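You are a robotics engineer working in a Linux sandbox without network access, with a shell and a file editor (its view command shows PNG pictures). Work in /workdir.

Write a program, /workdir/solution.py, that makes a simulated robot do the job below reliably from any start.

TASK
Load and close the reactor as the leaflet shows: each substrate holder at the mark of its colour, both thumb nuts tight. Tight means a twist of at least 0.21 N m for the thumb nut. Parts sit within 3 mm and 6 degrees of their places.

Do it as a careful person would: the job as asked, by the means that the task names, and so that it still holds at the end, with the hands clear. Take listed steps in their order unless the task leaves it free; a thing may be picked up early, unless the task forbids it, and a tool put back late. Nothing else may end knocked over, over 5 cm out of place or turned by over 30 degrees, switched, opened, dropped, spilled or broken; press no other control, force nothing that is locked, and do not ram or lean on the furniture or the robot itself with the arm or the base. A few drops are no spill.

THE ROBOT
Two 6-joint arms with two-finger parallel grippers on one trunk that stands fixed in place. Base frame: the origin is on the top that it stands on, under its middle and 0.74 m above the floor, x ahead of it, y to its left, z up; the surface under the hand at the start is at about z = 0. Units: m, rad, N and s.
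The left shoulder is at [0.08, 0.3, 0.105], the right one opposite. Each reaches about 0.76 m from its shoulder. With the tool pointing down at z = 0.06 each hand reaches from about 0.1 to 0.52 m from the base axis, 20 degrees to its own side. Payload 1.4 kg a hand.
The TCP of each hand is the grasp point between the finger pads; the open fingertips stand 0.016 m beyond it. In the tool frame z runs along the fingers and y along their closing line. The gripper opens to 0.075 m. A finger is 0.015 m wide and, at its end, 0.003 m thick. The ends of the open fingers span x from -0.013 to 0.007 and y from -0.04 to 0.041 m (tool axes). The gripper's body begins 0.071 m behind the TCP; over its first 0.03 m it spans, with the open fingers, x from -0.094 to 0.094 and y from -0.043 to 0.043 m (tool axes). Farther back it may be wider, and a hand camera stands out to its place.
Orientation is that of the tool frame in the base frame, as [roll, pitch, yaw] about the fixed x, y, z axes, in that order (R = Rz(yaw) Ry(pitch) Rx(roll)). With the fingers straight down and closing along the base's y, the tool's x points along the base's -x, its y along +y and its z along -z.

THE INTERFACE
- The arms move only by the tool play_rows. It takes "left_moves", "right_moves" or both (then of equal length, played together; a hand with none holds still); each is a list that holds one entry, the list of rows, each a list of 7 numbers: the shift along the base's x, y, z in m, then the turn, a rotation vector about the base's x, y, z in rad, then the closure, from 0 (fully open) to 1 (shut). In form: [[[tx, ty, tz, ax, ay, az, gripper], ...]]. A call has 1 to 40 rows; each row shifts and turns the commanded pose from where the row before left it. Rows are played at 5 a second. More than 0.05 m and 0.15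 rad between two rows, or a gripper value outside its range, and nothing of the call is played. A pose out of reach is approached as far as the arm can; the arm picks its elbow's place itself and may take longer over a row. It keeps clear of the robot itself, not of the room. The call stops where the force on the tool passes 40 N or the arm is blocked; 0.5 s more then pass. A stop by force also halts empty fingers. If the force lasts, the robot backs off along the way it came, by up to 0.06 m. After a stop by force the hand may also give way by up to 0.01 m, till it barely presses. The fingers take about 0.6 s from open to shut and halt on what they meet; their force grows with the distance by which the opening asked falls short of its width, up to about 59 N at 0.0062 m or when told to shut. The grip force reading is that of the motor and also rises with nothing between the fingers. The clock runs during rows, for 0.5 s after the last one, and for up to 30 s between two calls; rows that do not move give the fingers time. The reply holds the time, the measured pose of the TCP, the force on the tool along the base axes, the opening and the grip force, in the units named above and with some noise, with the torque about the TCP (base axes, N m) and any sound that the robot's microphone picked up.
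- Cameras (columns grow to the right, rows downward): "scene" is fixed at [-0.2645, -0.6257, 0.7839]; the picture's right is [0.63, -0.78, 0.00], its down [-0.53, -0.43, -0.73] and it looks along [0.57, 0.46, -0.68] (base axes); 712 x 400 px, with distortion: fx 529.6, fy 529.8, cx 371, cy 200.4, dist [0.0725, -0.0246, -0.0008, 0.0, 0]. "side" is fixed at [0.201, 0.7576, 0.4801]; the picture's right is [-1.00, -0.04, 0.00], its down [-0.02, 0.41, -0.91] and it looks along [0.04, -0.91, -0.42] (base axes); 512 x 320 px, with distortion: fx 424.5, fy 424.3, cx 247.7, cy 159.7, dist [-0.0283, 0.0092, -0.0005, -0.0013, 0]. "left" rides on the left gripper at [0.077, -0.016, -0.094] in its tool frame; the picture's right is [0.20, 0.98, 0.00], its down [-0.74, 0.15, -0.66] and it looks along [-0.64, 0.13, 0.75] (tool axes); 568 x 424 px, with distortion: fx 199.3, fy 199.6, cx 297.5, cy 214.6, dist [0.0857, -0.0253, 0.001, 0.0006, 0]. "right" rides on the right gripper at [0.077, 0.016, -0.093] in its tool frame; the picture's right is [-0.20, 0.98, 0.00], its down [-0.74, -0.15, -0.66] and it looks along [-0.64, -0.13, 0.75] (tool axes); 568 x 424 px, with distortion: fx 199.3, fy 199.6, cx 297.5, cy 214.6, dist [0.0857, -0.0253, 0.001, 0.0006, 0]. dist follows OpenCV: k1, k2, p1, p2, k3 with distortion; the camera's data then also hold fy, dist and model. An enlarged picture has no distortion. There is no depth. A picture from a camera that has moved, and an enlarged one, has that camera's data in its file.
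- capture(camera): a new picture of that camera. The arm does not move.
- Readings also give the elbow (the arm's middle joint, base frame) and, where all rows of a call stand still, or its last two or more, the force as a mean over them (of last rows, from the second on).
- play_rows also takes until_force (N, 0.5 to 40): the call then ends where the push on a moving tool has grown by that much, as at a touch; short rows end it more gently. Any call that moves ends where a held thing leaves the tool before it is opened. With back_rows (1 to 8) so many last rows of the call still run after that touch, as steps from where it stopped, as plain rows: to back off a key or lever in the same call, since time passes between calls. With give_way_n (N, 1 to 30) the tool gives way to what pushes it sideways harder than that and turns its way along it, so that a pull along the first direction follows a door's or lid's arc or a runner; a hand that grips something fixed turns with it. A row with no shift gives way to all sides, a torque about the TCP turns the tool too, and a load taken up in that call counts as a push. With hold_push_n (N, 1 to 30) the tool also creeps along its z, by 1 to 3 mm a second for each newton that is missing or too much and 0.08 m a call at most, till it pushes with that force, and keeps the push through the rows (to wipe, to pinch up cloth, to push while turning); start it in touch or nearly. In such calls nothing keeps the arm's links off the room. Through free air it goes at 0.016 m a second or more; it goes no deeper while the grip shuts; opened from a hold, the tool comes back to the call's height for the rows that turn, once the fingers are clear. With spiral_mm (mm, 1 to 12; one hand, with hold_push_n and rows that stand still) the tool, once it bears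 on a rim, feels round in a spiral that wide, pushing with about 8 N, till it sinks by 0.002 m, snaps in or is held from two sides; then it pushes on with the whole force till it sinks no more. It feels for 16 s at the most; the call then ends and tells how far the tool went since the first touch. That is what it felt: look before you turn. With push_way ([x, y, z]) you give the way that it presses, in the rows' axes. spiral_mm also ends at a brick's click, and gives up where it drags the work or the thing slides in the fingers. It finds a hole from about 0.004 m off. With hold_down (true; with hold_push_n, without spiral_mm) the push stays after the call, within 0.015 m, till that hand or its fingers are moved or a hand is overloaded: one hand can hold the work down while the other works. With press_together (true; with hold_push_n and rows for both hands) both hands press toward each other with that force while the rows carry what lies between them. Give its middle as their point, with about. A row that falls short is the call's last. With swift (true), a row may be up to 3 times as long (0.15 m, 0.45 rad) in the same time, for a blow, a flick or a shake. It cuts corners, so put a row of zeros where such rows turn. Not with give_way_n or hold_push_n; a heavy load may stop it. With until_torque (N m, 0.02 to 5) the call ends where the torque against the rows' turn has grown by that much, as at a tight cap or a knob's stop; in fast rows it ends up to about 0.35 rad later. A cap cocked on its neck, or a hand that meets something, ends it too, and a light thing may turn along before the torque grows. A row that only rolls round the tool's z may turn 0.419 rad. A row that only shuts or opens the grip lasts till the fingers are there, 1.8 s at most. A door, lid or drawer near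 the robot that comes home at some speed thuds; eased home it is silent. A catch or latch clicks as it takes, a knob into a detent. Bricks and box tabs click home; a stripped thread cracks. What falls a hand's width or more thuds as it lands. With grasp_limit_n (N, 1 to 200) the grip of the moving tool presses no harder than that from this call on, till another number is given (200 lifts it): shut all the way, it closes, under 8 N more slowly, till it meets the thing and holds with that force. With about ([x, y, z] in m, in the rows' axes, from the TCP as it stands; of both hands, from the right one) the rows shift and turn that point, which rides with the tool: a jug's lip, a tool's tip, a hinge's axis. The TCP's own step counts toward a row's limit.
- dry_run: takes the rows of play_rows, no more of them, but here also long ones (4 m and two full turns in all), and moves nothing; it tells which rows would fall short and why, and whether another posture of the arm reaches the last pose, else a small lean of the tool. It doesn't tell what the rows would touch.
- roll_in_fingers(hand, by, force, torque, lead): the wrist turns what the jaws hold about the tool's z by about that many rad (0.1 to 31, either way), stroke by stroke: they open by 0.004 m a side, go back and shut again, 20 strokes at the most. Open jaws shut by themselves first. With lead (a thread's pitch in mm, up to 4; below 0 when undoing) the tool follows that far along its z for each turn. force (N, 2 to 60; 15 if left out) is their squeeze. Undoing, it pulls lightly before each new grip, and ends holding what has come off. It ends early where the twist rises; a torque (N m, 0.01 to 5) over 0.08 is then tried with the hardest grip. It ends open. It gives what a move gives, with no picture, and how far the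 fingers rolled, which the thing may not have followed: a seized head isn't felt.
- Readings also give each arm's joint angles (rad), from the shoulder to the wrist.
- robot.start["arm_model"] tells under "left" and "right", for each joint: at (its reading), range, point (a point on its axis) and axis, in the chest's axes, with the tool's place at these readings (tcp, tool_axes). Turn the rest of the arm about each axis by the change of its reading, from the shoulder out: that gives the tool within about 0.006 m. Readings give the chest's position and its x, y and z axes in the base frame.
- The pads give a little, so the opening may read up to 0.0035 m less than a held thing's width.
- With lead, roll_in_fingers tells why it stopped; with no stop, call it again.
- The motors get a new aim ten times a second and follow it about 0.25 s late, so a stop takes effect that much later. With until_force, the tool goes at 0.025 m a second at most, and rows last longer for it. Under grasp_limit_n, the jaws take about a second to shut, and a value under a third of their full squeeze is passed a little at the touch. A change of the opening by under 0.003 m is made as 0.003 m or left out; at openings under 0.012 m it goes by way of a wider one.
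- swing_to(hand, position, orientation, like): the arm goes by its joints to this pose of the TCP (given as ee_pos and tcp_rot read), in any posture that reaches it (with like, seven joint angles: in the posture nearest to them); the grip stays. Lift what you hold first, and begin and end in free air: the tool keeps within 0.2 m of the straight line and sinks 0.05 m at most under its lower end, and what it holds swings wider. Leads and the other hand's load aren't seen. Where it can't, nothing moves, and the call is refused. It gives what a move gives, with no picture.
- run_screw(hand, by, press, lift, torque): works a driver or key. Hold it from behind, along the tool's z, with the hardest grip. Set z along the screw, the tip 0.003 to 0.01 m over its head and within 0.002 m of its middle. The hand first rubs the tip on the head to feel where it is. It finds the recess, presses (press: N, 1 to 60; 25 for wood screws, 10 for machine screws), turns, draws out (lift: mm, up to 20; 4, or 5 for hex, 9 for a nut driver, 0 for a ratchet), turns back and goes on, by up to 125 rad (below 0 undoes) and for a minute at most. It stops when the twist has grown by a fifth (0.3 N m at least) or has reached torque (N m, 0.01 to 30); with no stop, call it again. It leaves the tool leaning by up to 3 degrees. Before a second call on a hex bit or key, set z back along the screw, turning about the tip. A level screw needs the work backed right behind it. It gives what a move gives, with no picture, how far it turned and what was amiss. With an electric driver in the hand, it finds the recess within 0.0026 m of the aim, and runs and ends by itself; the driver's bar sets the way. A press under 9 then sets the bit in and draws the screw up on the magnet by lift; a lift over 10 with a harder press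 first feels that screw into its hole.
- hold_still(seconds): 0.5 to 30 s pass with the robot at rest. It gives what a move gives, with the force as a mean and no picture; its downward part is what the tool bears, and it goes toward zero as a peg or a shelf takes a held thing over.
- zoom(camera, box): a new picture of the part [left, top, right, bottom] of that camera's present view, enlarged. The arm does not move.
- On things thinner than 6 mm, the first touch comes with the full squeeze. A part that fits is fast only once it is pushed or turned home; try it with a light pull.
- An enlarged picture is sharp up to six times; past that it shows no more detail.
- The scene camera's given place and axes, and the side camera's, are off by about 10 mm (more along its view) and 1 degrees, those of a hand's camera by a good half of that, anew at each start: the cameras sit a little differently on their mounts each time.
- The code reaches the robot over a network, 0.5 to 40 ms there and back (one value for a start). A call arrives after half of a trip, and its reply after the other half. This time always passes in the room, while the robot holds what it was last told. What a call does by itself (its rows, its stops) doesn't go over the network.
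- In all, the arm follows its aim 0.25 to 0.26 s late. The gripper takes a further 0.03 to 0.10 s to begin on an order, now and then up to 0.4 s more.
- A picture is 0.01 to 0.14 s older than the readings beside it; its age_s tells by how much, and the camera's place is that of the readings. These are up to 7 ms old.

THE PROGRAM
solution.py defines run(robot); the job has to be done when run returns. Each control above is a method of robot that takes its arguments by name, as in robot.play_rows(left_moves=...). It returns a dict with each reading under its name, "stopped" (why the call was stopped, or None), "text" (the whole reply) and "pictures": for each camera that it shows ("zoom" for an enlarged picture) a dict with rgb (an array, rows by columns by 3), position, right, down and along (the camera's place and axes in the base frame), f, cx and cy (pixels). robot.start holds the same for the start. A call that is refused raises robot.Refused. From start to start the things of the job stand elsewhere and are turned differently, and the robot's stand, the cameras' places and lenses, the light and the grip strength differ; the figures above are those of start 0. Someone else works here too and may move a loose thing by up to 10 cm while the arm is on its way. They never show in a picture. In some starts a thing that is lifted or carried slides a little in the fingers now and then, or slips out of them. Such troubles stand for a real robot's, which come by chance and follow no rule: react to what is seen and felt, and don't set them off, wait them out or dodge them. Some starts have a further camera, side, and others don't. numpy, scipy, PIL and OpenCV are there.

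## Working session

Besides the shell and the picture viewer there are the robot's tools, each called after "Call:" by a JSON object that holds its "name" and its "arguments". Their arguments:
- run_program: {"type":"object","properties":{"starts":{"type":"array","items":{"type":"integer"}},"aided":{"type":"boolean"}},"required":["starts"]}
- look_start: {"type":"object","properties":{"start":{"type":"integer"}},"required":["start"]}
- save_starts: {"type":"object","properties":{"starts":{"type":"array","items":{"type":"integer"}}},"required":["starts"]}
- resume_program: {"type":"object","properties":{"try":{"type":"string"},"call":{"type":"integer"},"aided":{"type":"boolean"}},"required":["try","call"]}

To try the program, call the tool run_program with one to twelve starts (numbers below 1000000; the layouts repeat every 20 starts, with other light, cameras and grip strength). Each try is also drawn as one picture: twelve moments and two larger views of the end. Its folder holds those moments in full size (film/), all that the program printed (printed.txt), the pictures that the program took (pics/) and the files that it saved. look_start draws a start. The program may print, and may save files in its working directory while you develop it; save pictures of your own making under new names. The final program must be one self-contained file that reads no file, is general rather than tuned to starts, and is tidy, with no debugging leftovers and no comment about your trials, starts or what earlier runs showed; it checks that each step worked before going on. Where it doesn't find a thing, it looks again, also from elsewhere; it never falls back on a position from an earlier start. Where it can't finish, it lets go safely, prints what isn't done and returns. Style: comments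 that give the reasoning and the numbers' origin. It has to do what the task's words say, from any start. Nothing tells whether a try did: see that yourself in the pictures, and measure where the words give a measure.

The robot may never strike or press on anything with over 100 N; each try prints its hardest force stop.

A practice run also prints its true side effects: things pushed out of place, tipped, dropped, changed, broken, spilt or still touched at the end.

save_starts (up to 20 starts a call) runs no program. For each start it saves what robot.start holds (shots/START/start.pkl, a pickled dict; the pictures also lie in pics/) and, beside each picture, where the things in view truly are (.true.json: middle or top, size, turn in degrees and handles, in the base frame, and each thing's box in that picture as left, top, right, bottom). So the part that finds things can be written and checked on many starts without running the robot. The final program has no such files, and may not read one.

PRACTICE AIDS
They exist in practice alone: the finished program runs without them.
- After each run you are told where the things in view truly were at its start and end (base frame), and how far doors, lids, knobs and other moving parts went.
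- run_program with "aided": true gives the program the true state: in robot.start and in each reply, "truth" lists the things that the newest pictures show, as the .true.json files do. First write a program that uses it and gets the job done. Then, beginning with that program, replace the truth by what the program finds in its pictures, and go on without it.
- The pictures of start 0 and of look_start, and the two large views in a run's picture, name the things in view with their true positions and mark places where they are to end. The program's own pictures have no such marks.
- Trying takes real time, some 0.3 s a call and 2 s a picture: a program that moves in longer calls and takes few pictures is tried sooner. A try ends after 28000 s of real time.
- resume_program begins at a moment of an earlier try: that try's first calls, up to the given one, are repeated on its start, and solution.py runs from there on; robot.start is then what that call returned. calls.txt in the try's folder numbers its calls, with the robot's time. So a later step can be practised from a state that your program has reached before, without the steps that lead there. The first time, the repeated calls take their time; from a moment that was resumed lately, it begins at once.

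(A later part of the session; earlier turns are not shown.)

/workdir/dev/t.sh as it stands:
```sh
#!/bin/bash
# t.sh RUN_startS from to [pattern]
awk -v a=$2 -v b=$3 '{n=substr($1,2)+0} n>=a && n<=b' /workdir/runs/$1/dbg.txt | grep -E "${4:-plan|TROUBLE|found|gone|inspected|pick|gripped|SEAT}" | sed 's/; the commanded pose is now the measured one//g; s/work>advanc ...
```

Call:
{"name": "run_program", "arguments": {"starts": [84,86,89,91,94,98,81,82,87,96,99,93], "aided": true}}

```text
start 84: the program ran to its end; ended at 2498 s after 1421 calls; force stops 0; side effects: none; picture: runs/031_start84/film.png
truly, at the start (base frame, m): reactor block middle [0.273, -0.151, 0.058], turned -6.0 degrees; white liner middle [0.391, 0.216, 0.034], turned -93.0 degrees; blue substrate holder middle [0.243, 0.134, 0.038], turned 14.0 degrees; liner lid middle [0.316, 0.22, 0.021], turned -93.0 degrees; white liner middle [0.41, 0.133, 0.034], turned 177.0 degrees; orange substrate holder middle [0.251, 0.082, 0.038], turned -111.0 degrees; liner lid middle [0.312, 0.147, 0.021], turned -93.0 degrees; white liner middle [0.383, 0.071, 0.034], turned -93.0 degrees; green substrate holder middle [0.241, 0.224, 0.038], turned -93.0 degrees; liner lid middle [0.309, 0.074, 0.021], turned -93.0 degrees; clamp bar middle [0.336, -0.426, 0.024], turned -90.0 degrees; disc spring pack middle [0.259, -0.304, 0.014], turned 28.0 degrees; disc spring pack middle [0.223, -0.453, 0.014], turned -80.0 degrees; thumb nut middle [0.408, -0.401, 0.009], turned -74.0 degrees; thumb nut middle [0.282, -0.514, 0.017], turned -143.0 degrees; liner board middle [0.312, 0.147, 0.004], turned -93.0 degrees
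truly, at the end (base frame, m): reactor block middle [0.273, -0.151, 0.058], turned -6.0 degrees; white liner middle [0.328, -0.157, 0.046], turned 149.0 degrees; blue substrate holder middle [0.218, -0.145, 0.054], turned -24.0 degrees; liner lid middle [0.273, -0.151, 0.077], turned 148.0 degrees; white liner middle [0.273, -0.151, 0.046], turned 134.0 degrees; orange substrate holder middle [0.273, -0.152, 0.054], turned 33.0 degrees; liner lid middle [0.217, -0.144, 0.078], turned 84.0 degrees; white liner middle [0.217, -0.145, 0.046], turned -127.0 degrees; green substrate holder middle [0.329, -0.157, 0.054], turned 23.0 degrees; liner lid middle [0.328, -0.158, 0.077], turned 2.0 degrees; clamp bar middle [0.273, -0.15, 0.093], turned -6.0 degrees; disc spring pack middle [0.175, -0.141, 0.103], turned 110.0 degrees; disc spring pack middle [0.37, -0.161, 0.102], turned -173.0 degrees; thumb nut middle [0.175, -0.141, 0.118], turned -137.0 degrees; thumb nut middle [0.37, -0.161, 0.117], turned -20.0 degrees; blue t-shirt middle [0.237, 0.423, 0.044], its own corners (two of the hem, then the upper outer ends) [[0.143, 0.414, 0.003], [0.247, 0.441, 0.002], [0.156, 0.294, 0.012], [0.168, 0.482, 0.001]], the middle of its top edge [0.347, 0.39, 0.005], 12% lying open
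The reactor is loaded and closed.

start 86: the program ran to its end; ended at 1400 s after 841 calls; force stops 0; side effects: none; picture: runs/031_start86/film.png
truly, at the start (base frame, m): reactor block middle [0.26, -0.101, 0.058], turned 121.0 degrees; white liner middle [0.406, 0.231, 0.034], turned -98.0 degrees; blue substrate holder middle [0.243, 0.162, 0.038], turned -104.0 degrees; liner lid middle [0.307, 0.254, 0.021], turned -180.0 degrees; white liner middle [0.374, 0.183, 0.034], turned -98.0 degrees; orange substrate holder middle [0.19, 0.138, 0.038], turned -147.0 degrees; liner lid middle [0.3, 0.193, 0.021], turned -98.0 degrees; white liner middle [0.364, 0.111, 0.034], turned -98.0 degrees; green substrate holder middle [0.223, 0.278, 0.038], turned -137.0 degrees; liner lid middle [0.29, 0.121, 0.021], turned -98.0 degrees; clamp bar middle [0.371, -0.383, 0.024], turned -89.0 degrees; disc spring pack middle [0.252, -0.275, 0.014], turned -36.0 degrees; disc spring pack middle [0.302, -0.389, 0.014], turned -88.0 degrees; thumb nut middle [0.238, -0.423, 0.017], turned 136.0 degrees; thumb nut middle [0.304, -0.481, 0.017], turned 16.0 degrees; reactor leaflet middle [0.56, -0.299, 0.133], turned -93.0 degrees
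truly, at the end (base frame, m): reactor block middle [0.26, -0.101, 0.058], turned 121.0 degrees; white liner middle [0.26, -0.101, 0.046], turned -172.0 degrees; blue substrate holder middle [0.289, -0.149, 0.054], turned -150.0 degrees; liner lid middle [0.231, -0.052, 0.078], turned 110.0 degrees; white liner middle [0.289, -0.149, 0.046], turned -73.0 degrees; orange substrate holder middle [0.259, -0.102, 0.054], turned 177.0 degrees; liner lid middle [0.26, -0.101, 0.078], turned -162.0 degrees; white liner middle [0.231, -0.053, 0.046], turned 54.0 degrees; green substrate holder middle [0.231, -0.052, 0.054], turned 28.0 degrees; liner lid middle [0.289, -0.149, 0.078], turned -136.0 degrees; clamp bar middle [0.371, -0.142, 0.004], turned -73.0 degrees; disc spring pack middle [0.252, -0.275, 0.014], turned -36.0 degrees; disc spring pack middle [0.302, -0.389, 0.014], turned -88.0 degrees; thumb nut middle [0.238, -0.423, 0.017], turned 136.0 degrees; thumb nut middle [0.304, -0.481, 0.017], turned 16.0 degrees; blue t-shirt middle [0.237, 0.473, 0.044], its own corners (two of the hem, then the upper outer ends) [[0.143, 0.464, 0.003], [0.247, 0.491, 0.002], [0.156, 0.344, 0.012], [0.168, 0.532, 0.001]], the middle of its top edge [0.347, 0.44, 0.005], 12% lying open
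SKIP clamp bar the same step has failed too often
Giving up: the same step has failed too often.
Not done: 1 x clamp bar not in place.
Not done: 2 x spring pack not in place.
Not done: 2 x thumb nut not in place.
Not done: the thumb nuts are not tight.

start 89: the program ran to its end; ended at 1743 s after 988 calls; force stops 0; side effects: none; picture: runs/031_start89/film.png
truly, at the start (base frame, m): reactor block middle [0.36, -0.052, 0.058], turned -170.0 degrees; white liner middle [0.38, 0.243, 0.034], turned -87.0 degrees; blue substrate holder middle [0.211, 0.161, 0.038], turned 4.0 degrees; liner lid middle [0.292, 0.247, 0.021], turned -85.0 degrees; white liner middle [0.373, 0.181, 0.034], turned -85.0 degrees; orange substrate holder middle [0.244, 0.123, 0.038], turned -168.0 degrees; liner lid middle [0.298, 0.175, 0.021], turned -85.0 degrees; white liner middle [0.379, 0.108, 0.034], turned -85.0 degrees; green substrate holder middle [0.209, 0.257, 0.038], turned -152.0 degrees; liner lid middle [0.304, 0.102, 0.021], turned -85.0 degrees; clamp bar middle [0.362, -0.371, 0.024], turned -82.0 degrees; disc spring pack middle [0.292, -0.286, 0.014], turned 102.0 degrees; disc spring pack middle [0.221, -0.331, 0.014], turned 154.0 degrees; thumb nut middle [0.252, -0.42, 0.017], turned -163.0 degrees; thumb nut middle [0.196, -0.462, 0.009], turned -70.0 degrees; clamp board middle [0.313, -0.378, 0.01], turned -82.0 degrees
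truly, at the end (base frame, m): reactor block middle [0.36, -0.052, 0.058], turned -170.0 degrees; white liner middle [0.304, -0.061, 0.046], turned -137.0 degrees; blue substrate holder middle [0.416, -0.043, 0.054], turned -15.0 degrees; liner lid middle [0.303, -0.061, 0.079], turned -124.0 degrees; white liner middle [0.36, -0.052, 0.046], turned -140.0 degrees; orange substrate holder middle [0.36, -0.051, 0.054], turned 164.0 degrees; liner lid middle [0.361, -0.051, 0.078], turned 40.0 degrees; white liner middle [0.415, -0.042, 0.046], turned -94.0 degrees; green substrate holder middle [0.304, -0.062, 0.054], turned -7.0 degrees; liner lid middle [0.414, -0.043, 0.078], turned -109.0 degrees; clamp bar middle [0.358, -0.053, 0.104], turned 9.0 degrees; disc spring pack middle [0.292, -0.286, 0.014], turned 102.0 degrees; disc spring pack middle [0.221, -0.331, 0.014], turned 154.0 degrees; thumb nut middle [0.252, -0.42, 0.017], turned -163.0 degrees; thumb nut middle [0.196, -0.462, 0.009], turned -70.0 degrees; blue t-shirt middle [0.237, 0.473, 0.044], its own corners (two of the hem, then the upper outer ends) [[0.143, 0.464, 0.003], [0.247, 0.491, 0.002], [0.156, 0.344, 0.012], [0.168, 0.532, 0.001]], the middle of its top edge [0.347, 0.44, 0.005], 12% lying open
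SKIP clamp bar stage cap
Giving up: stage cap.
Not done: 1 x clamp bar not in place.
Not done: 2 x spring pack not in place.
Not done: 2 x thumb nut not in place.
Not done: the thumb nuts are not tight.

start 91: the program ran to its end; ended at 2305 s after 1247 calls; force stops 0; side effects: none; picture: runs/031_start91/film.png
truly, at the start (base frame, m): reactor block middle [0.272, -0.108, 0.058], turned 15.0 degrees; white liner middle [0.388, 0.257, 0.034], turned -88.0 degrees; blue substrate holder middle [0.241, 0.178, 0.038], turned -88.0 degrees; liner lid middle [0.313, 0.28, 0.021], turned -154.0 degrees; white liner middle [0.391, 0.184, 0.034], turned -88.0 degrees; orange substrate holder middle [0.222, 0.121, 0.038], turned -66.0 degrees; liner lid middle [0.33, 0.182, 0.021], turned -31.0 degrees; white liner middle [0.393, 0.111, 0.034], turned -88.0 degrees; green substrate holder middle [0.251, 0.275, 0.038], turned -38.0 degrees; liner lid middle [0.318, 0.108, 0.021], turned -88.0 degrees; clamp bar middle [0.345, -0.385, 0.024], turned -90.0 degrees; disc spring pack middle [0.265, -0.286, 0.014], turned -87.0 degrees; disc spring pack middle [0.19, -0.346, 0.011], turned -83.0 degrees; thumb nut middle [0.255, -0.41, 0.017], turned -90.0 degrees; thumb nut middle [0.402, -0.385, 0.009], turned 79.0 degrees; reactor leaflet middle [0.554, -0.362, 0.133], turned -91.0 degrees
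truly, at the end (base frame, m): reactor block middle [0.272, -0.108, 0.058], turned 15.0 degrees; white liner middle [0.326, -0.094, 0.046], turned -147.0 degrees; blue substrate holder middle [0.217, -0.124, 0.054], turned 106.0 degrees; liner lid middle [0.272, -0.108, 0.077], turned -11.0 degrees; white liner middle [0.272, -0.108, 0.046], turned -134.0 degrees; orange substrate holder middle [0.272, -0.109, 0.054], turned 127.0 degrees; liner lid middle [0.218, -0.123, 0.077], turned -66.0 degrees; white liner middle [0.218, -0.123, 0.046], turned 91.0 degrees; green substrate holder middle [0.325, -0.092, 0.054], turned -144.0 degrees; liner lid middle [0.325, -0.094, 0.077], turned 27.0 degrees; clamp bar middle [0.272, -0.108, 0.093], turned 16.0 degrees; disc spring pack middle [0.177, -0.134, 0.103], turned -4.0 degrees; disc spring pack middle [0.366, -0.082, 0.103], turned -70.0 degrees; thumb nut middle [0.177, -0.134, 0.117], turned 91.0 degrees; thumb nut middle [0.367, -0.082, 0.117], turned -121.0 degrees; blue t-shirt middle [0.237, 0.473, 0.044], its own corners (two of the hem, then the upper outer ends) [[0.143, 0.464, 0.003], [0.247, 0.491, 0.002], [0.156, 0.344, 0.012], [0.168, 0.532, 0.001]], the middle of its top edge [0.347, 0.44, 0.005], 12% lying open
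The reactor is loaded and closed.

start 94: the program ran to its end; ended at 3541 s after 3094 calls; force stops 0; side effects: none; picture: runs/031_start94/film.png
truly, at the start (base frame, m): reactor block middle [0.315, 0.008, 0.058], turned -127.0 degrees; white liner middle [0.435, 0.38, 0.034], turned -169.0 degrees; blue substrate holder middle [0.305, 0.277, 0.038], turned -85.0 degrees; liner lid middle [0.376, 0.372, 0.021], turned -81.0 degrees; white liner middle [0.439, 0.28, 0.034], turned -152.0 degrees; orange substrate holder middle [0.311, 0.205, 0.038], turned -85.0 degrees; liner lid middle [0.379, 0.283, 0.021], turned -85.0 degrees; white liner middle [0.46, 0.217, 0.034], turned -85.0 degrees; green substrate holder middle [0.298, 0.35, 0.038], turned -85.0 degrees; liner lid middle [0.385, 0.211, 0.021], turned -85.0 degrees; clamp bar middle [0.414, -0.266, 0.024], turned -82.0 degrees; disc spring pack middle [0.291, -0.186, 0.014], turned -161.0 degrees; disc spring pack middle [0.371, -0.3, 0.014], turned 108.0 degrees; thumb nut middle [0.329, -0.303, 0.017], turned -82.0 degrees; thumb nut middle [0.287, -0.354, 0.017], turned 12.0 degrees; liner board middle [0.379, 0.283, 0.004], turned -85.0 degrees
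truly, at the end (base frame, m): reactor block middle [0.314, 0.008, 0.058], turned -126.0 degrees; white liner middle [0.314, 0.009, 0.046], turned 130.0 degrees; blue substrate holder middle [0.348, 0.054, 0.054], turned -148.0 degrees; liner lid middle [0.28, -0.037, 0.077], turned -131.0 degrees; white liner middle [0.347, 0.053, 0.046], turned 165.0 degrees; orange substrate holder middle [0.314, 0.009, 0.054], turned -107.0 degrees; liner lid middle [0.314, 0.009, 0.078], turned -120.0 degrees; white liner middle [0.281, -0.037, 0.046], turned 156.0 degrees; green substrate holder middle [0.281, -0.038, 0.054], turned 30.0 degrees; liner lid middle [0.347, 0.054, 0.078], turned 100.0 degrees; clamp bar middle [0.314, 0.007, 0.094], turned 54.0 degrees; disc spring pack middle [0.256, -0.071, 0.103], turned 25.0 degrees; disc spring pack middle [0.373, 0.087, 0.103], turned 132.0 degrees; thumb nut middle [0.372, 0.087, 0.118], turned -53.0 degrees; thumb nut middle [0.256, -0.071, 0.118], turned -6.0 degrees; blue t-shirt middle [0.287, 0.573, 0.044], its own corners (two of the hem, then the upper outer ends) [[0.193, 0.564, 0.003], [0.297, 0.591, 0.002], [0.206, 0.444, 0.012], [0.218, 0.632, 0.001]], the middle of its top edge [0.397, 0.54, 0.005], 12% lying open
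Giving up: time cap.
Not done: the thumb nuts are not tight.

start 98: the program ran to its end; ended at 2780 s after 1525 calls; force stops 0; side effects: none; picture: runs/031_start98/film.png
truly, at the start (base frame, m): reactor block middle [0.36, -0.057, 0.058], turned -122.0 degrees; white liner middle [0.506, 0.279, 0.018], turned 88.0 degrees; blue substrate holder middle [0.28, 0.22, 0.038], turned -90.0 degrees; liner lid middle [0.252, 0.336, 0.017], turned -168.0 degrees; white liner middle [0.43, 0.22, 0.034], turned -90.0 degrees; orange substrate holder middle [0.285, 0.177, 0.038], turned -179.0 degrees; liner lid middle [0.365, 0.217, 0.021], turned -173.0 degrees; white liner middle [0.461, 0.148, 0.034], turned 15.0 degrees; green substrate holder middle [0.257, 0.264, 0.038], turned 12.0 degrees; liner lid middle [0.355, 0.147, 0.021], turned -90.0 degrees; clamp bar middle [0.395, -0.335, 0.024], turned -90.0 degrees; disc spring pack middle [0.341, -0.436, 0.014], turned -116.0 degrees; disc spring pack middle [0.242, -0.27, 0.006], turned 25.0 degrees; thumb nut middle [0.279, -0.357, 0.017], turned -173.0 degrees; thumb nut middle [0.271, -0.429, 0.017], turned -156.0 degrees; liner board middle [0.355, 0.22, 0.004], turned -90.0 degrees
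truly, at the end (base frame, m): reactor block middle [0.36, -0.057, 0.058], turned -122.0 degrees; white liner middle [0.33, -0.105, 0.046], turned -43.0 degrees; blue substrate holder middle [0.389, -0.009, 0.054], turned -69.0 degrees; liner lid middle [0.331, -0.105, 0.077], turned 29.0 degrees; white liner middle [0.36, -0.057, 0.046], turned -130.0 degrees; orange substrate holder middle [0.36, -0.058, 0.054], turned 122.0 degrees; liner lid middle [0.36, -0.057, 0.077], turned 140.0 degrees; white liner middle [0.389, -0.009, 0.046], turned -10.0 degrees; green substrate holder middle [0.33, -0.106, 0.054], turned -92.0 degrees; liner lid middle [0.389, -0.009, 0.078], turned -98.0 degrees; clamp bar middle [0.36, -0.058, 0.093], turned 59.0 degrees; disc spring pack middle [0.309, -0.141, 0.102], turned 140.0 degrees; disc spring pack middle [0.411, 0.026, 0.103], turned 91.0 degrees; thumb nut middle [0.309, -0.14, 0.117], turned 28.0 degrees; thumb nut middle [0.411, 0.026, 0.118], turned -62.0 degrees; blue t-shirt middle [0.287, 0.523, 0.044], its own corners (two of the hem, then the upper outer ends) [[0.193, 0.514, 0.003], [0.297, 0.541, 0.002], [0.206, 0.394, 0.012], [0.218, 0.582, 0.001]], the middle of its top edge [0.397, 0.49, 0.005], 12% lying open
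The reactor is loaded and closed.

start 81: the program ran to its end; ended at 2770 s after 1526 calls; force stops 0; side effects: none; picture: runs/031_start81/film.png
truly, at the start (base frame, m): reactor block middle [0.323, -0.102, 0.058], turned 71.0 degrees; white liner middle [0.367, 0.278, 0.034], turned 39.0 degrees; blue substrate holder middle [0.224, 0.197, 0.038], turned -35.0 degrees; liner lid middle [0.285, 0.256, 0.021], turned 108.0 degrees; white liner middle [0.38, 0.186, 0.034], turned -94.0 degrees; orange substrate holder middle [0.23, 0.097, 0.038], turned -90.0 degrees; liner lid middle [0.305, 0.17, 0.021], turned -90.0 degrees; white liner middle [0.458, 0.127, 0.018], turned 95.0 degrees; green substrate holder middle [0.23, 0.243, 0.038], turned -90.0 degrees; liner lid middle [0.305, 0.097, 0.021], turned -90.0 degrees; clamp bar middle [0.345, -0.385, 0.024], turned -90.0 degrees; disc spring pack middle [0.255, -0.295, 0.014], turned -90.0 degrees; disc spring pack middle [0.405, -0.306, 0.006], turned -21.0 degrees; thumb nut middle [0.198, -0.37, 0.013], turned -31.0 degrees; thumb nut middle [0.286, -0.479, 0.017], turned -145.0 degrees; reactor leaflet middle [0.562, -0.307, 0.133], turned -84.0 degrees
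truly, at the end (base frame, m): reactor block middle [0.323, -0.102, 0.058], turned 72.0 degrees; white liner middle [0.322, -0.102, 0.046], turned 62.0 degrees; blue substrate holder middle [0.304, -0.155, 0.054], turned -54.0 degrees; liner lid middle [0.34, -0.049, 0.077], turned -120.0 degrees; white liner middle [0.305, -0.155, 0.046], turned -167.0 degrees; orange substrate holder middle [0.322, -0.1, 0.054], turned 41.0 degrees; liner lid middle [0.322, -0.101, 0.077], turned -56.0 degrees; white liner middle [0.34, -0.049, 0.046], turned -31.0 degrees; green substrate holder middle [0.341, -0.048, 0.054], turned -160.0 degrees; liner lid middle [0.305, -0.155, 0.077], turned -129.0 degrees; clamp bar middle [0.323, -0.101, 0.093], turned 72.0 degrees; disc spring pack middle [0.292, -0.196, 0.103], turned -48.0 degrees; disc spring pack middle [0.353, -0.009, 0.103], turned -62.0 degrees; thumb nut middle [0.354, -0.009, 0.117], turned 177.0 degrees; thumb nut middle [0.292, -0.195, 0.117], turned -62.0 degrees; blue t-shirt middle [0.237, 0.473, 0.044], its own corners (two of the hem, then the upper outer ends) [[0.143, 0.464, 0.003], [0.247, 0.491, 0.002], [0.156, 0.344, 0.012], [0.168, 0.532, 0.001]], the middle of its top edge [0.347, 0.44, 0.005], 12% lying open
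The reactor is loaded and closed.

start 82: the program ran to its end; ended at 2616 s after 1430 calls; force stops 0; side effects: none; picture: runs/031_start82/film.png
truly, at the start (base frame, m): reactor block middle [0.339, -0.022, 0.058], turned 13.0 degrees; white liner middle [0.461, 0.328, 0.034], turned 66.0 degrees; blue substrate holder middle [0.286, 0.221, 0.038], turned -89.0 degrees; liner lid middle [0.379, 0.296, 0.021], turned -89.0 degrees; white liner middle [0.434, 0.251, 0.034], turned -6.0 degrees; orange substrate holder middle [0.271, 0.147, 0.038], turned 171.0 degrees; liner lid middle [0.361, 0.222, 0.021], turned -89.0 degrees; white liner middle [0.437, 0.15, 0.034], turned -89.0 degrees; green substrate holder middle [0.3, 0.282, 0.038], turned 150.0 degrees; liner lid middle [0.362, 0.149, 0.021], turned -89.0 degrees; clamp bar middle [0.402, -0.336, 0.024], turned -87.0 degrees; disc spring pack middle [0.317, -0.221, 0.014], turned -43.0 degrees; disc spring pack middle [0.246, -0.267, 0.006], turned 36.0 degrees; thumb nut middle [0.243, -0.328, 0.009], turned -18.0 degrees; thumb nut middle [0.316, -0.43, 0.017], turned -87.0 degrees; clamp board middle [0.352, -0.338, 0.01], turned -87.0 degrees
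truly, at the end (base frame, m): reactor block middle [0.339, -0.022, 0.058], turned 13.0 degrees; white liner middle [0.394, -0.009, 0.046], turned 27.0 degrees; blue substrate holder middle [0.284, -0.034, 0.054], turned -131.0 degrees; liner lid middle [0.075, -0.05, 0.022], turned 36.0 degrees; white liner middle [0.339, -0.022, 0.046], turned -46.0 degrees; orange substrate holder middle [0.339, -0.023, 0.054], turned 15.0 degrees; liner lid middle [0.284, -0.034, 0.078], turned -111.0 degrees; white liner middle [0.284, -0.034, 0.046], turned -130.0 degrees; green substrate holder middle [0.343, 0.308, 0.02], turned -144.0 degrees; liner lid middle [0.338, -0.022, 0.078], turned -42.0 degrees; clamp bar middle [0.34, -0.021, 0.094], turned 13.0 degrees; disc spring pack middle [0.434, 0.001, 0.103], turned -124.0 degrees; disc spring pack middle [0.243, -0.044, 0.103], turned -23.0 degrees; thumb nut middle [0.476, -0.119, 0.015], turned 46.0 degrees; thumb nut middle [0.243, -0.044, 0.118], turned -57.0 degrees; blue t-shirt middle [0.287, 0.523, 0.044], its own corners (two of the hem, then the upper outer ends) [[0.193, 0.514, 0.003], [0.297, 0.541, 0.002], [0.206, 0.394, 0.012], [0.218, 0.582, 0.001]], the middle of its top edge [0.397, 0.49, 0.005], 12% lying open
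SKIP holder stage cap
SKIP thumb nut the same step has failed too often
Giving up: the same step has failed too often.
Not done: 1 x thumb nut not in place.
Not done: the thumb nuts are not tight.

start 87: the program ran to its end; ended at 3317 s after 1792 calls; force stops 0; side effects: none; picture: runs/031_start87/film.png
truly, at the start (base frame, m): reactor block middle [0.324, 0.018, 0.058], turned -168.0 degrees; white liner middle [0.435, 0.353, 0.034], turned 141.0 degrees; blue substrate holder middle [0.281, 0.298, 0.038], turned 84.0 degrees; liner lid middle [0.355, 0.343, 0.021], turned -90.0 degrees; white liner middle [0.461, 0.272, 0.034], turned -143.0 degrees; orange substrate holder middle [0.257, 0.244, 0.038], turned -151.0 degrees; liner lid middle [0.38, 0.272, 0.021], turned -24.0 degrees; white liner middle [0.43, 0.197, 0.034], turned -90.0 degrees; green substrate holder middle [0.323, 0.414, 0.012], turned 179.0 degrees; liner lid middle [0.355, 0.197, 0.021], turned -90.0 degrees; clamp bar middle [0.395, -0.285, 0.024], turned -90.0 degrees; disc spring pack middle [0.24, -0.186, 0.011], turned -85.0 degrees; disc spring pack middle [0.246, -0.248, 0.01], turned -77.0 degrees; thumb nut middle [0.245, -0.357, 0.01], turned 166.0 degrees; thumb nut middle [0.305, -0.375, 0.017], turned -90.0 degrees; liner board middle [0.355, 0.27, 0.004], turned -90.0 degrees
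truly, at the end (base frame, m): reactor block middle [0.324, 0.019, 0.058], turned -168.0 degrees; white liner middle [0.324, 0.018, 0.046], turned 84.0 degrees; blue substrate holder middle [0.379, 0.031, 0.054], turned 40.0 degrees; liner lid middle [0.324, 0.018, 0.077], turned -162.0 degrees; white liner middle [0.269, 0.007, 0.046], turned 78.0 degrees; orange substrate holder middle [0.324, 0.019, 0.054], turned 169.0 degrees; liner lid middle [0.721, 0.256, 0.022], turned 155.0 degrees; white liner middle [0.379, 0.03, 0.046], turned -125.0 degrees; green substrate holder middle [0.269, 0.008, 0.054], turned -1.0 degrees; liner lid middle [0.379, 0.031, 0.077], turned 11.0 degrees; clamp bar middle [0.324, 0.018, 0.093], turned -167.0 degrees; disc spring pack middle [0.42, 0.039, 0.103], turned 68.0 degrees; disc spring pack middle [0.229, -0.002, 0.103], turned -74.0 degrees; thumb nut middle [0.42, 0.039, 0.122], turned 117.0 degrees; thumb nut middle [0.228, -0.002, 0.123], turned -14.0 degrees; blue t-shirt middle [0.287, 0.572, 0.044], its own corners (two of the hem, then the upper outer ends) [[0.193, 0.564, 0.003], [0.297, 0.591, 0.002], [0.207, 0.443, 0.012], [0.218, 0.632, 0.001]], the middle of its top edge [0.397, 0.54, 0.005], 12% lying open
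SKIP lid stage cap
Giving up: time cap.
Not done: the thumb nuts are not tight.

start 96: the program ran to its end; ended at 1364 s after 811 calls; force stops 0; side effects: none; picture: runs/031_start96/film.png
truly, at the start (base frame, m): reactor block middle [0.341, -0.052, 0.058], turned -7.0 degrees; white liner middle [0.284, 0.27, 0.034], turned -15.0 degrees; blue substrate holder middle [0.28, 0.22, 0.038], turned -90.0 degrees; liner lid middle [0.355, 0.293, 0.021], turned -90.0 degrees; white liner middle [0.43, 0.22, 0.034], turned -90.0 degrees; orange substrate holder middle [0.28, 0.147, 0.038], turned -90.0 degrees; liner lid middle [0.348, 0.154, 0.021], turned 143.0 degrees; white liner middle [0.505, 0.341, 0.018], turned -87.0 degrees; green substrate holder middle [0.315, 0.367, 0.012], turned 174.0 degrees; liner lid middle [0.423, 0.156, 0.021], turned -114.0 degrees; clamp bar middle [0.398, -0.303, 0.024], turned -84.0 degrees; disc spring pack middle [0.26, -0.215, 0.014], turned -105.0 degrees; disc spring pack middle [0.348, -0.333, 0.014], turned -66.0 degrees; thumb nut middle [0.262, -0.3, 0.017], turned 118.0 degrees; thumb nut middle [0.273, -0.41, 0.017], turned 9.0 degrees; clamp board middle [0.348, -0.308, 0.01], turned -84.0 degrees
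truly, at the end (base frame, m): reactor block middle [0.341, -0.052, 0.058], turned -7.0 degrees; white liner middle [0.341, -0.051, 0.046], turned -67.0 degrees; blue substrate holder middle [0.284, -0.044, 0.054], turned 90.0 degrees; liner lid middle [0.396, -0.058, 0.077], turned 161.0 degrees; white liner middle [0.285, -0.044, 0.046], turned -134.0 degrees; liner lid middle [0.284, -0.044, 0.078], turned 113.0 degrees; white liner middle [0.396, -0.058, 0.046], turned 71.0 degrees; green substrate holder middle [0.397, -0.059, 0.054], turned -152.0 degrees; liner lid middle [0.341, -0.05, 0.078], turned -122.0 degrees; clamp bar middle [0.368, -0.13, 0.004], turned -7.0 degrees; disc spring pack middle [0.26, -0.215, 0.014], turned -105.0 degrees; disc spring pack middle [0.348, -0.333, 0.014], turned -66.0 degrees; thumb nut middle [0.262, -0.3, 0.017], turned 118.0 degrees; thumb nut middle [0.273, -0.41, 0.017], turned 9.0 degrees; blue t-shirt middle [0.287, 0.523, 0.044], its own corners (two of the hem, then the upper outer ends) [[0.193, 0.514, 0.004], [0.297, 0.541, 0.002], [0.207, 0.393, 0.012], [0.218, 0.582, 0.001]], the middle of its top edge [0.397, 0.49, 0.005], 12% lying open; clamp board middle [0.348, -0.308, 0.01], turned -84.0 degrees
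SKIP clamp bar the same step has failed too often
Giving up: the same step has failed too often.
Not done: 1 x clamp bar not in place.
Not done: 2 x spring pack not in place.
Not done: 2 x thumb nut not in place.
Not done: the thumb nuts are not tight.

start 99: the program ran to its end; ended at 2338 s after 1194 calls; force stops 0; side effects: none; picture: runs/031_start99/film.png
truly, at the start (base frame, m): reactor block middle [0.328, -0.044, 0.058], turned 78.0 degrees; white liner middle [0.45, 0.322, 0.034], turned -173.0 degrees; blue substrate holder middle [0.303, 0.195, 0.038], turned 56.0 degrees; liner lid middle [0.328, 0.338, 0.019], turned -55.0 degrees; white liner middle [0.43, 0.22, 0.034], turned -90.0 degrees; orange substrate holder middle [0.253, 0.162, 0.038], turned -173.0 degrees; liner lid middle [0.355, 0.22, 0.021], turned -90.0 degrees; white liner middle [0.43, 0.147, 0.034], turned -90.0 degrees; green substrate holder middle [0.304, 0.263, 0.038], turned -87.0 degrees; liner lid middle [0.355, 0.147, 0.021], turned -90.0 degrees; clamp bar middle [0.388, -0.334, 0.024], turned -89.0 degrees; disc spring pack middle [0.312, -0.216, 0.014], turned 8.0 degrees; disc spring pack middle [0.25, -0.247, 0.014], turned -150.0 degrees; thumb nut middle [0.251, -0.405, 0.017], turned -99.0 degrees; thumb nut middle [0.299, -0.426, 0.017], turned -89.0 degrees; clamp board middle [0.338, -0.335, 0.01], turned -89.0 degrees
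truly, at the end (base frame, m): reactor block middle [0.327, -0.044, 0.058], turned 78.0 degrees; white liner middle [0.339, 0.011, 0.046], turned 135.0 degrees; blue substrate holder middle [0.389, 0.086, 0.026], turned 15.0 degrees; liner lid middle [0.327, 0.338, 0.019], turned -55.0 degrees; white liner middle [0.328, -0.044, 0.046], turned 5.0 degrees; orange substrate holder middle [0.328, -0.043, 0.054], turned -41.0 degrees; liner lid middle [0.339, 0.011, 0.078], turned -111.0 degrees; white liner middle [0.316, -0.099, 0.046], turned -122.0 degrees; green substrate holder middle [0.34, 0.011, 0.054], turned -22.0 degrees; liner lid middle [0.327, -0.044, 0.078], turned 0.0 degrees; clamp bar middle [0.33, -0.047, 0.098], turned 76.0 degrees; disc spring pack middle [0.312, -0.216, 0.014], turned 8.0 degrees; disc spring pack middle [0.25, -0.247, 0.014], turned -150.0 degrees; thumb nut middle [0.251, -0.405, 0.017], turned -99.0 degrees; thumb nut middle [0.299, -0.426, 0.017], turned -89.0 degrees; blue t-shirt middle [0.287, 0.523, 0.044], its own corners (two of the hem, then the upper outer ends) [[0.193, 0.514, 0.003], [0.297, 0.541, 0.002], [0.206, 0.394, 0.012], [0.218, 0.582, 0.001]], the middle of its top edge [0.397, 0.49, 0.005], 12% lying open
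SKIP holder stage cap
SKIP clamp bar stage cap
Giving up: stage cap.
Not done: 1 x clamp bar not in place.
Not done: 2 x spring pack not in place.
Not done: 2 x thumb nut not in place.
Not done: the thumb nuts are not tight.

start 93: the program ran to its end; ended at 1920 s after 1519 calls; force stops 0; side effects: none; picture: runs/031_start93/film.png
truly, at the start (base frame, m): reactor block middle [0.295, -0.017, 0.058], turned -36.0 degrees; white liner middle [0.38, 0.293, 0.034], turned -90.0 degrees; blue substrate holder middle [0.292, 0.275, 0.038], turned -66.0 degrees; liner lid middle [0.286, 0.339, 0.018], turned 175.0 degrees; white liner middle [0.38, 0.22, 0.034], turned -90.0 degrees; orange substrate holder middle [0.23, 0.227, 0.038], turned 25.0 degrees; liner lid middle [0.305, 0.22, 0.021], turned -90.0 degrees; white liner middle [0.38, 0.147, 0.034], turned -90.0 degrees; green substrate holder middle [0.223, 0.317, 0.038], turned 24.0 degrees; liner lid middle [0.305, 0.147, 0.021], turned -90.0 degrees; clamp bar middle [0.345, -0.335, 0.024], turned -90.0 degrees; disc spring pack middle [0.223, -0.217, 0.014], turned -77.0 degrees; disc spring pack middle [0.232, -0.273, 0.014], turned 99.0 degrees; thumb nut middle [0.395, -0.366, 0.01], turned -51.0 degrees; thumb nut middle [0.282, -0.392, 0.017], turned 74.0 degrees; reactor leaflet middle [0.551, -0.292, 0.133], turned -93.0 degrees
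truly, at the end (base frame, m): reactor block middle [0.295, -0.017, 0.058], turned -36.0 degrees; white liner middle [0.34, -0.05, 0.046], turned -172.0 degrees; blue substrate holder middle [0.25, 0.015, 0.054], turned 101.0 degrees; liner lid middle [0.341, -0.05, 0.078], turned 45.0 degrees; white liner middle [0.295, -0.017, 0.046], turned -145.0 degrees; orange substrate holder middle [0.295, -0.018, 0.054], turned 139.0 degrees; liner lid middle [0.295, -0.016, 0.078], turned -157.0 degrees; white liner middle [0.249, 0.016, 0.046], turned 40.0 degrees; green substrate holder middle [0.341, -0.05, 0.054], turned -74.0 degrees; liner lid middle [0.25, 0.016, 0.078], turned 53.0 degrees; clamp bar middle [0.341, 0.056, 0.008], turned 143.0 degrees; disc spring pack middle [0.221, -0.22, 0.014], turned -67.0 degrees; disc spring pack middle [0.232, -0.273, 0.014], turned 99.0 degrees; thumb nut middle [0.395, -0.366, 0.01], turned -51.0 degrees; thumb nut middle [0.282, -0.392, 0.017], turned 74.0 degrees; blue t-shirt middle [0.237, 0.523, 0.044], its own corners (two of the hem, then the upper outer ends) [[0.143, 0.514, 0.003], [0.247, 0.541, 0.002], [0.156, 0.394, 0.012], [0.168, 0.582, 0.001]], the middle of its top edge [0.347, 0.49, 0.005], 12% lying open
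SKIP clamp bar stage cap
Giving up: stage cap.
Not done: 1 x clamp bar not in place.
Not done: 2 x spring pack not in place.
Not done: 2 x thumb nut not in place.
Not done: the thumb nuts are not tight.
```

```bash
cd /workdir; for s in 84 86 89 91 94 98 81 82 87 96 99 93; do echo "== $s"; grep -E "DROP |TROUBLE|SKIP|EXC" runs/031_start$s/dbg.txt | grep -v DROPPED | sed 's/work>.*>\([a-z_]*>[a-z_]*\)$/\1/; s/; the commanded pose is now the measured one//; s/TROUBLE the //; s/  */ /g; s/\.[0-9]*//g; s/ [0-9]*s\]/]/' | cut -c1-95 | awk '{k=$0; sub(/^\[[0-9]*\] /,"",k); if(k==p){c++}else{if(c)printf " x%d",c+1; printf "\n%s",$0;c=0};p=k} END{if(c)printf " x%d",c+1; print ""}' | grep . | tr '\n' ';' ; echo; done
```

```text
== 84
[296] DROP liner 8 39 [234 8 102];[642] left arm cannot reach there glide>within_reach;[682] right arm stopped: out of reach play>play;[772] DROP lid 2 14 [304 47 55];[806] DROP lid 5 12 [284 -44 102];[948] lid has been moved move_part>pick;
== 86
[176] DROP liner 12 19 [306 -61 117];[455] DROP green holder 11 21 [284 76 131];[503] green holder is not where it was move_part>inspect;[747] DROP clamp bar 13 20 [ 324 -164 145 ];[764] TROUBLE there is no way to take the clamp bar to its place move_part>plan x2;[787] fingers have missed the clamp bar move_part>pick;[792] TROUBLE there is no way to take the clamp bar to its place move_part>plan x10;[838] SKIP clamp bar the same step has failed too often;
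== 89
[305] DROP blue holder 12 21 [397 120 178 ];[344] spring pack has been moved move_part>pick;[704] clamp bar is not in its place move_part>check_place;[720] clamp bar is not in its place recover>check_place;[749] clamp bar is not where it was move_part>inspect;[985] SKIP clamp bar stage cap;
== 91
[414] DROP lid 21 36 [252 -31 129];[439] DROP lid 11 33 [254 -51 107];[718] DROP spring pack 22 39 [404 -32 147];[763] spring pack is not where it was move_part>inspect;[819] left arm stopped: stopped in row 23 (left hand): the held thing left the tool play>play;[905] DROP thumb nut 2 22 [ 257 -408 51];[1030] DROP thumb nut 25 27 [369 -79 155];[1054] thumb nut is not in its place recover>check_place;
== 94
[176] DROP liner 4 19 [459 149 109];[734] liner does not go in insert>dip_in;[760] liner is not where it was move_part>inspect x2;[1466] blue holder does not go in insert>dip_in;[1500] DROP blue holder 11 15 [393 20 156 ];[1532] DROP blue holder 7 36 [540 -57 181];[2326] green holder does not go in insert>dip_in;[2503] lid has been moved move_part>pick;[2581] clamp bar is not where it was move_part>inspect;[2582] left arm stopped: out of reach play>play;[2612] DROP clamp bar 7 32 [ 425 -211 121 ];[2658] DROP clamp bar 12 28 [409 -93 139];
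== 98
[665] spring pack is not where it was move_part>inspect;[682] DROP spring pack 20 28 [416 -27 209 ];[701] spring pack is not where it was move_part>inspect;[720] DROP spring pack 35 46 [309 -8 156];[869] DROP thumb nut 28 32 [408 -14 150];[893] thumb nut is not in its place recover>check_place;[970] thumb nut is not where it was move_part>inspect;[989] thumb nut does not lie as it did move_part>pick;[1000] thumb nut is not where it was move_part>inspect;[1068] DROP thumb nut 31 39 [418 -42 188];[1081] thumb nut is not where it was move_part>inspect;
== 81
[205] DROP liner 15 28 [410 17 173];[252] DROP liner 29 37 [254 -80 120];[473] DROP orange holder 33 40 [335 -88 146];[488] orange holder is not in its place recover>check_place;[602] spring pack has been moved move_part>pick;[883] DROP spring pack 17 28 [397 -4 324];[980] DROP spring pack 28 46 [422 135 141 ];[1225] thumb nut is not where it was move_part>inspect;[1247] DROP thumb nut 9 35 [ 231 -382 64];[1271] DROP thumb nut 12 22 [ 394 -185 131];
== 82
[362] DROP green holder 2 20 [310 284 88];[411] green holder is not where it was move_part>inspect x2;[650] SKIP holder stage cap;[664] DROP lid 13 15 [284 -29 140];[683] lid is not in its place recover>check_place;[742] fingers have missed the lid move_part>pick x2;[774] lid is not where it was move_part>inspect;[793] DROP lid 17 24 [380 21 149];[888] DROP clamp bar 14 22 [ 386 -105 148];[962] DROP spring pack 11 17 [276 -55 162];[987] DROP spring pack 13 16 [239 -51 162];[1008] spring pack is not in its place recover>check_place;[1078] spring pack is not where it was move_part>inspect;[1181] thumb nut has been moved move_part>pick;[1223] DROP thumb nut 8 25 [ 266 -195 107];[1250] DROP thumb nut 3 26 [ 338 -383 56];[1375] TROUBLE there is no way to take the thumb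 nut to its place move_part>plan x14;[1427] SKIP thumb nut the same step has failed too often;
== 87
[181] left arm cannot reach there wiggle>within_reach;[201] DROP liner 9 19 [404 116 105];[301] liner is not where it was move_part>inspect;[339] DROP liner 3 13 [ 307 -157 90];[625] DROP green holder 20 41 [252 85 113];[731] lid does not lie as it did move_part>pick;[740] lid is not where it was move_part>inspect;[756] DROP lid 16 19 [377 40 152];[771] lid is not in its place recover>check_place;[965] DROP lid 6 23 [337 234 90];[1288] SKIP lid stage cap;[1461] DROP spring pack 13 16 [228 -13 145];[1480] spring pack is not in its place recover>check_place;[1656] left arm stopped: out of reach play>play;[1727] fingers have missed the thumb nut move_part>screw;[1729] left arm stopped: out of reach play>play;[1758] fingers have missed the thumb nut tighten>screw x2;
== 96
[435] green holder is not where it was move_part>inspect;[553] DROP lid 7 13 [318 26 105];[624] DROP lid 39 49 [351 12 120];[732] DROP clamp bar 12 21 [ 371 -101 173];[758] TROUBLE there is no way to take the clamp bar to its place move_part>plan x13;[808] SKIP clamp bar the same step has failed too often;
== 99
[264] DROP blue holder 7 20 [374 106 170];[520] SKIP holder stage cap;[599] DROP green holder 2 26 [318 267 86 ];[628] left arm stopped: out of reach play>play;[842] DROP clamp bar 40 42 [333 -37 155];[860] clamp bar is not in its place recover>check_place;[1191] SKIP clamp bar stage cap;
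== 93
[223] liner has been moved move_part>pick;[241] left arm stopped: stopped in row 8 (left hand): the held thing left the tool play>play;[265] DROP liner 16 19 [350 -42 127];[281] liner is not in its place recover>check_place;[338] right arm stopped: stopped in row 8 (right hand): the held thing left the tool play>play;[689] DROP clamp bar 18 32 [ 298 -200 58 ];[718] DROP clamp bar 13 16 [ 240 -128 34];[1072] clamp bar is not in its place move_part>check_place;[1483] clamp bar does not go in insert>dip_in;[1514] clamp bar is not in its place recover>check_place;[1516] SKIP clamp bar stage cap;
```

```bash
cd /workdir; W=200 dev/t.sh 031_start94 0 740 "misfits|plan|DIP|TROUBLE|SEAT|PUSH" | head -50; W=170 dev/t.sh 031_start94 296 345 "miss|NUDGE|steer|grip|bearings|DIP" | head -60
```

```text
[64 128s] misfits [3.21 2.35 1.12 1.82 1.44 2.32 5.73 1.59 2.82 6.06 2.38 7.29 1.62 2.92 6.38 3.94 1.14 1.94 3.8 1.94 3.6 1.19] paint [[21. 0. 0. ]
[164 300s] plan liner left cost 0.722 end 0 lean 5 None
[178 324s] TROUBLE DROPPED work>g>advance>advance>move_part>insert>bring>go_to_first>follow>follow>play
[191 343s] plan liner left cost 0.6935 end 0 lean 5 None
[208 371s] DIP 0
[211 373s] PUSH 0
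[214 375s] PUSH 0
[217 377s] PUSH 5
[220 381s] PUSH 10
[230 392s] SEAT liner 0.9375 0.07475 [-0.07 0.23 0.07 -7.69 0.95 2.97]
[232 396s] plan liner left cost 0.7842 end 0 lean -10 None
[298 457s] DIP 0
[352 491s] DIP 1
[428 532s] DIP 2
[500 569s] DIP 3
[582 617s] DIP 4
[654 656s] DIP 5
[726 694s] DIP 6
[734 698s] TROUBLE the liner does not go in work>g>advance>advance>move_part>insert>dip_in
[296 457s] steer 3 left [-1.41 -1.19 24.73 -9.54 -2.13 0.4 ] [-1.91 2.51 -5.83] trim [ 10. -26. 40. -40. 30. 27.] F [-1.2 2.7 -2.1] [0.03 0.01 0. ]
[298 457s] bearings left 0.8483 [-0.2 -0.08 -0.07 2.17 -0.48 -1.49]
[298 457s] grip 0.7646 [ 0.23 -0.05 -0.33 -0.76 -1.41 0.55]
[298 457s] miss [ -2.94 3.04 -12.23 23.05 22.59 -0. ] []
[298 457s] DIP 0
[299 459s] steer 4 left [ 0. 2.91 27. -16. 0. -2. ] [-1.34 1.75 -7.88] trim [ 10. -26. 40. -40. 30. 27.] F [-2. 1.8 -0.5] [0. 0.02 0.02]
[301 459s] bearings left 0.8354 [-0.46 0.59 0.22 0.16 2.06 2.46]
[301 459s] grip 0.7641 [-0.26 0.09 0.34 0.89 1.06 -0.96]
[301 459s] miss [-3.84 4.1 -0.34 -3.25 -1.33 0. ] []
[302 461s] steer 3 left [-1.18 -3.75 24.22 -9.96 -1.13 -0.48] [-1.62 2.34 -4.74] trim [ 10. -26. 40. -40. 30. 27.] F [-0.1 0.4 -1.3] [-0.04 0.02 -0.01]
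[304 461s] bearings left 0.8642 [ 0.43 -0.38 0.08 -0.21 -2.97 -1.73]
[304 461s] grip 0.779 [ 0.02 -0.04 -0. -0.22 0.36 0.38]
[304 461s] miss [ -4.98 5.6 -16.64 29.38 25.93 0. ] []
[305 463s] steer 3 left [ 0.46 -1.4 30.05 -14.9 2.57 0.07] [-1.76 2.42 -7.09] trim [ 10. -27. 40. -40. 30. 27.] F [ 1.9 -2.2 0.4] [ 0. 0.01 -0.02]
[307 463s] bearings left 0.8556 [-0.76 -0.11 -0.84 -0.08 3.6 -0.37]
[307 463s] grip 0.7795 [ 0.01 -0.02 -0.01 0.06 -0.11 0.06]
[307 463s] miss [ -2.99 3.36 -14. 23.33 21.39 0. ] []
[308 465s] steer 3 left [ 0.11 0.46 27.6 -11.97 -0.18 -0.09] [-2.08 2.34 -7.19] trim [ 10. -27. 40. -40. 30. 27.] F [-0.1 -0.3 -1.2] [ 0.01 0. -0.02]
[310 465s] bearings left 0.8439 [ 0.38 -0.35 0.63 -1.8 -1.39 -0.29]
[310 465s] grip 0.7555 [ 0.01 -0.01 -0.01 0.12 -0.08 0.02]
[310 465s] miss [ -2.76 3.19 -12.62 21.66 19.98 0. ] []
[311 467s] steer 3 left [ -0.11 -0.46 31.58 -13.22 -0.29 -0.26] [-2.4 2.82 -7.85] trim [ 10. -27. 40. -40. 30. 27.] F [ 1.4 -1.6 0.8] [-0.02 -0.01 0.02]
[313 467s] bearings left 0.8479 [ 0.13 -0.02 -0.13 -0.18 -0.39 0.1 ]
[313 467s] grip 0.7795 [ 0.01 0. -0.01 0.14 -0.1 0.02]
[313 467s] miss [ -3.35 3.97 -14.06 24.61 22.25 -0. ] []
[314 468s] steer 3 left [-0.12 -0.59 20.34 -9.11 -0.01 -0.38] [-1.43 1.77 -4.94] trim [ 10. -27. 40. -40. 30. 27.] F [ 0. 0.5 -1.7] [-0.02 0. -0.03]
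[316 468s] bearings left 0.8355 [ 0.02 0.02 0.3 -0.12 -0.02 0.33]
[316 468s] grip 0.7557 [ 0.01 0.01 -0.01 -0.38 0. 0.3 ]
[316 468s] miss [ -2.17 2.64 -10.68 19.03 17.82 0. ] []
[317 470s] steer 3 left [ -0.44 -0.45 30.96 -12.04 -0.53 -0.5 ] [-2.43 3. -7.71] trim [ 10. -27. 40. -40. 30. 27.] F [ 1.1 -0.9 0. ] [-0.02 -0.02 0.01]
[319 470s] bearings left 0.8445 [-0.64 0.91 -0.45 2.58 1.52 0.12]
[319 470s] grip 0.8077 [ 0.23 -0.05 -0.33 -0.61 -1.36 0.55]
[319 470s] miss [ -3.87 4.76 -14.52 28.06 26.16 -0. ] []
[320 472s] steer 3 left [ -0.78 1.99 30.13 -12.24 -0.71 -0.98] [-2.15 2.88 -8.41] trim [ 10. -27. 40. -40. 30. 27.] F [-0.4 0.9 -1.2] [-0.04 -0.05 -0.03]
[322 472s] bearings left 0.85 [ 0.4 -0.47 0.3 -1.63 -1.07 0.07]
[322 472s] grip 0.7831 [-0.03 0. 0.05 0.14 0.38 0. ]
[322 472s] miss [ -2.95 3.77 -14.13 24.02 22.71 0. ] []
[323 474s] steer 3 left [ -0.9 1.04 34.23 -15.75 -0.89 -0.99] [-2.15 2.94 -9.08] trim [ 10. -27. 40. -40. 30. 27.] F [ 1.2 -1.1 0.5] [ 0.02 0. -0.02]
[325 474s] bearings left 0.8427 [ 0. 0.05 0.04 0.29 0.28 -0.02]
[325 474s] grip 0.7723 [-0.25 0.06 0.35 0.3 1.27 -0.18]
[325 474s] miss [ -3.47 4.33 -14.82 25.08 23.24 0. ] []
[326 476s] steer 3 left [ -0.69 -1.29 24.4 -11.42 -0.53 -2.86] [-1.46 2.18 -5.69] trim [ 10. -27. 40. -40. 30. 27.] F [-1. 1.7 -1.1] [ 0. -0.02 0. ]
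[328 476s] bearings left 0.8415 [-0.02 -0.19 0.29 -1.12 0.24 1.99]
[328 476s] grip 0.7881 [ 0.02 -0. -0.02 0.52 -0.13 -0.27]
[328 476s] miss [ -2.22 2.96 -11.46 19.53 18.15 -0. ] []
[329 478s] steer 3 left [ -0.79 -1.3 31.34 -11.96 -0.53 1.13] [-2.44 3.13 -7.47] trim [ 10. -27. 40. -40. 30. 27.] F [ 1.9 -1.3 0.8] [ 0.04 0.01 -0.05]
[331 478s] bearings left 0.842 [ 0.29 0.11 -0.55 0.51 -0.87 -1.67]
[331 478s] grip 0.7577 [ 0.01 -0.01 -0.01 -0.16 0.2 0.33]
[331 478s] miss [ -3.29 4.37 -14.11 24.66 22.3 0. ] []
[332 480s] steer 3 left [ -2.87 -1.63 29.1 -11.72 -0.17 -3.1 ] [-1.39 3.54 -6.76] trim [ 10. -27. 40. -40. 30. 27.] F [ 0.3 -0.7 -0.8] [ 0.01 0.05 -0.02]
[334 480s] bearings left 0.8463 [-0.8 -0.46 0.15 0.42 1.07 0.23]
[334 480s] grip 0.7925 [ 0.24 -0.05 -0.34 -0.48 -1.47 0.37]
[334 480s] miss [ -2.83 3.97 -12.95 24.59 23.08 0. ] []
[335 481s] steer 3 left [ 0.56 2.32 28.59 -12.72 -0.96 0.46] [-2.32 2.12 -8.15] trim [ 10. -27. 40. -40. 30. 27.] F [ 1.6 -1.8 1.3] [-0.02 0. 0.02]
[337 481s] bearings left 0.8478 [ 0.6 0.81 0. 0.35 -0.05 -0. ]
[337 481s] grip 0.766 [-0.25 0.05 0.36 0.59 1.4 -0.33]
[337 481s] miss [ -3.02 4.24 -13.92 24.08 21.95 -0. ] []
[338 483s] steer 3 left [ -3.22 -1.26 32.82 -14.5 -0.37 -1.42] [-1.42 3.65 -7.84] trim [ 10. -27. 40. -40. 30. 27.] F [ 0. -0.1 -1.4] [ 0.02 0. -0.04]
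[340 483s] bearings left 0.8419 [-0.37 -0.72 0.12 -0.24 -0.64 -1.58]
[340 483s] grip 0.7734 [-0.22 0.05 0.32 0.49 1.23 -0.44]
```

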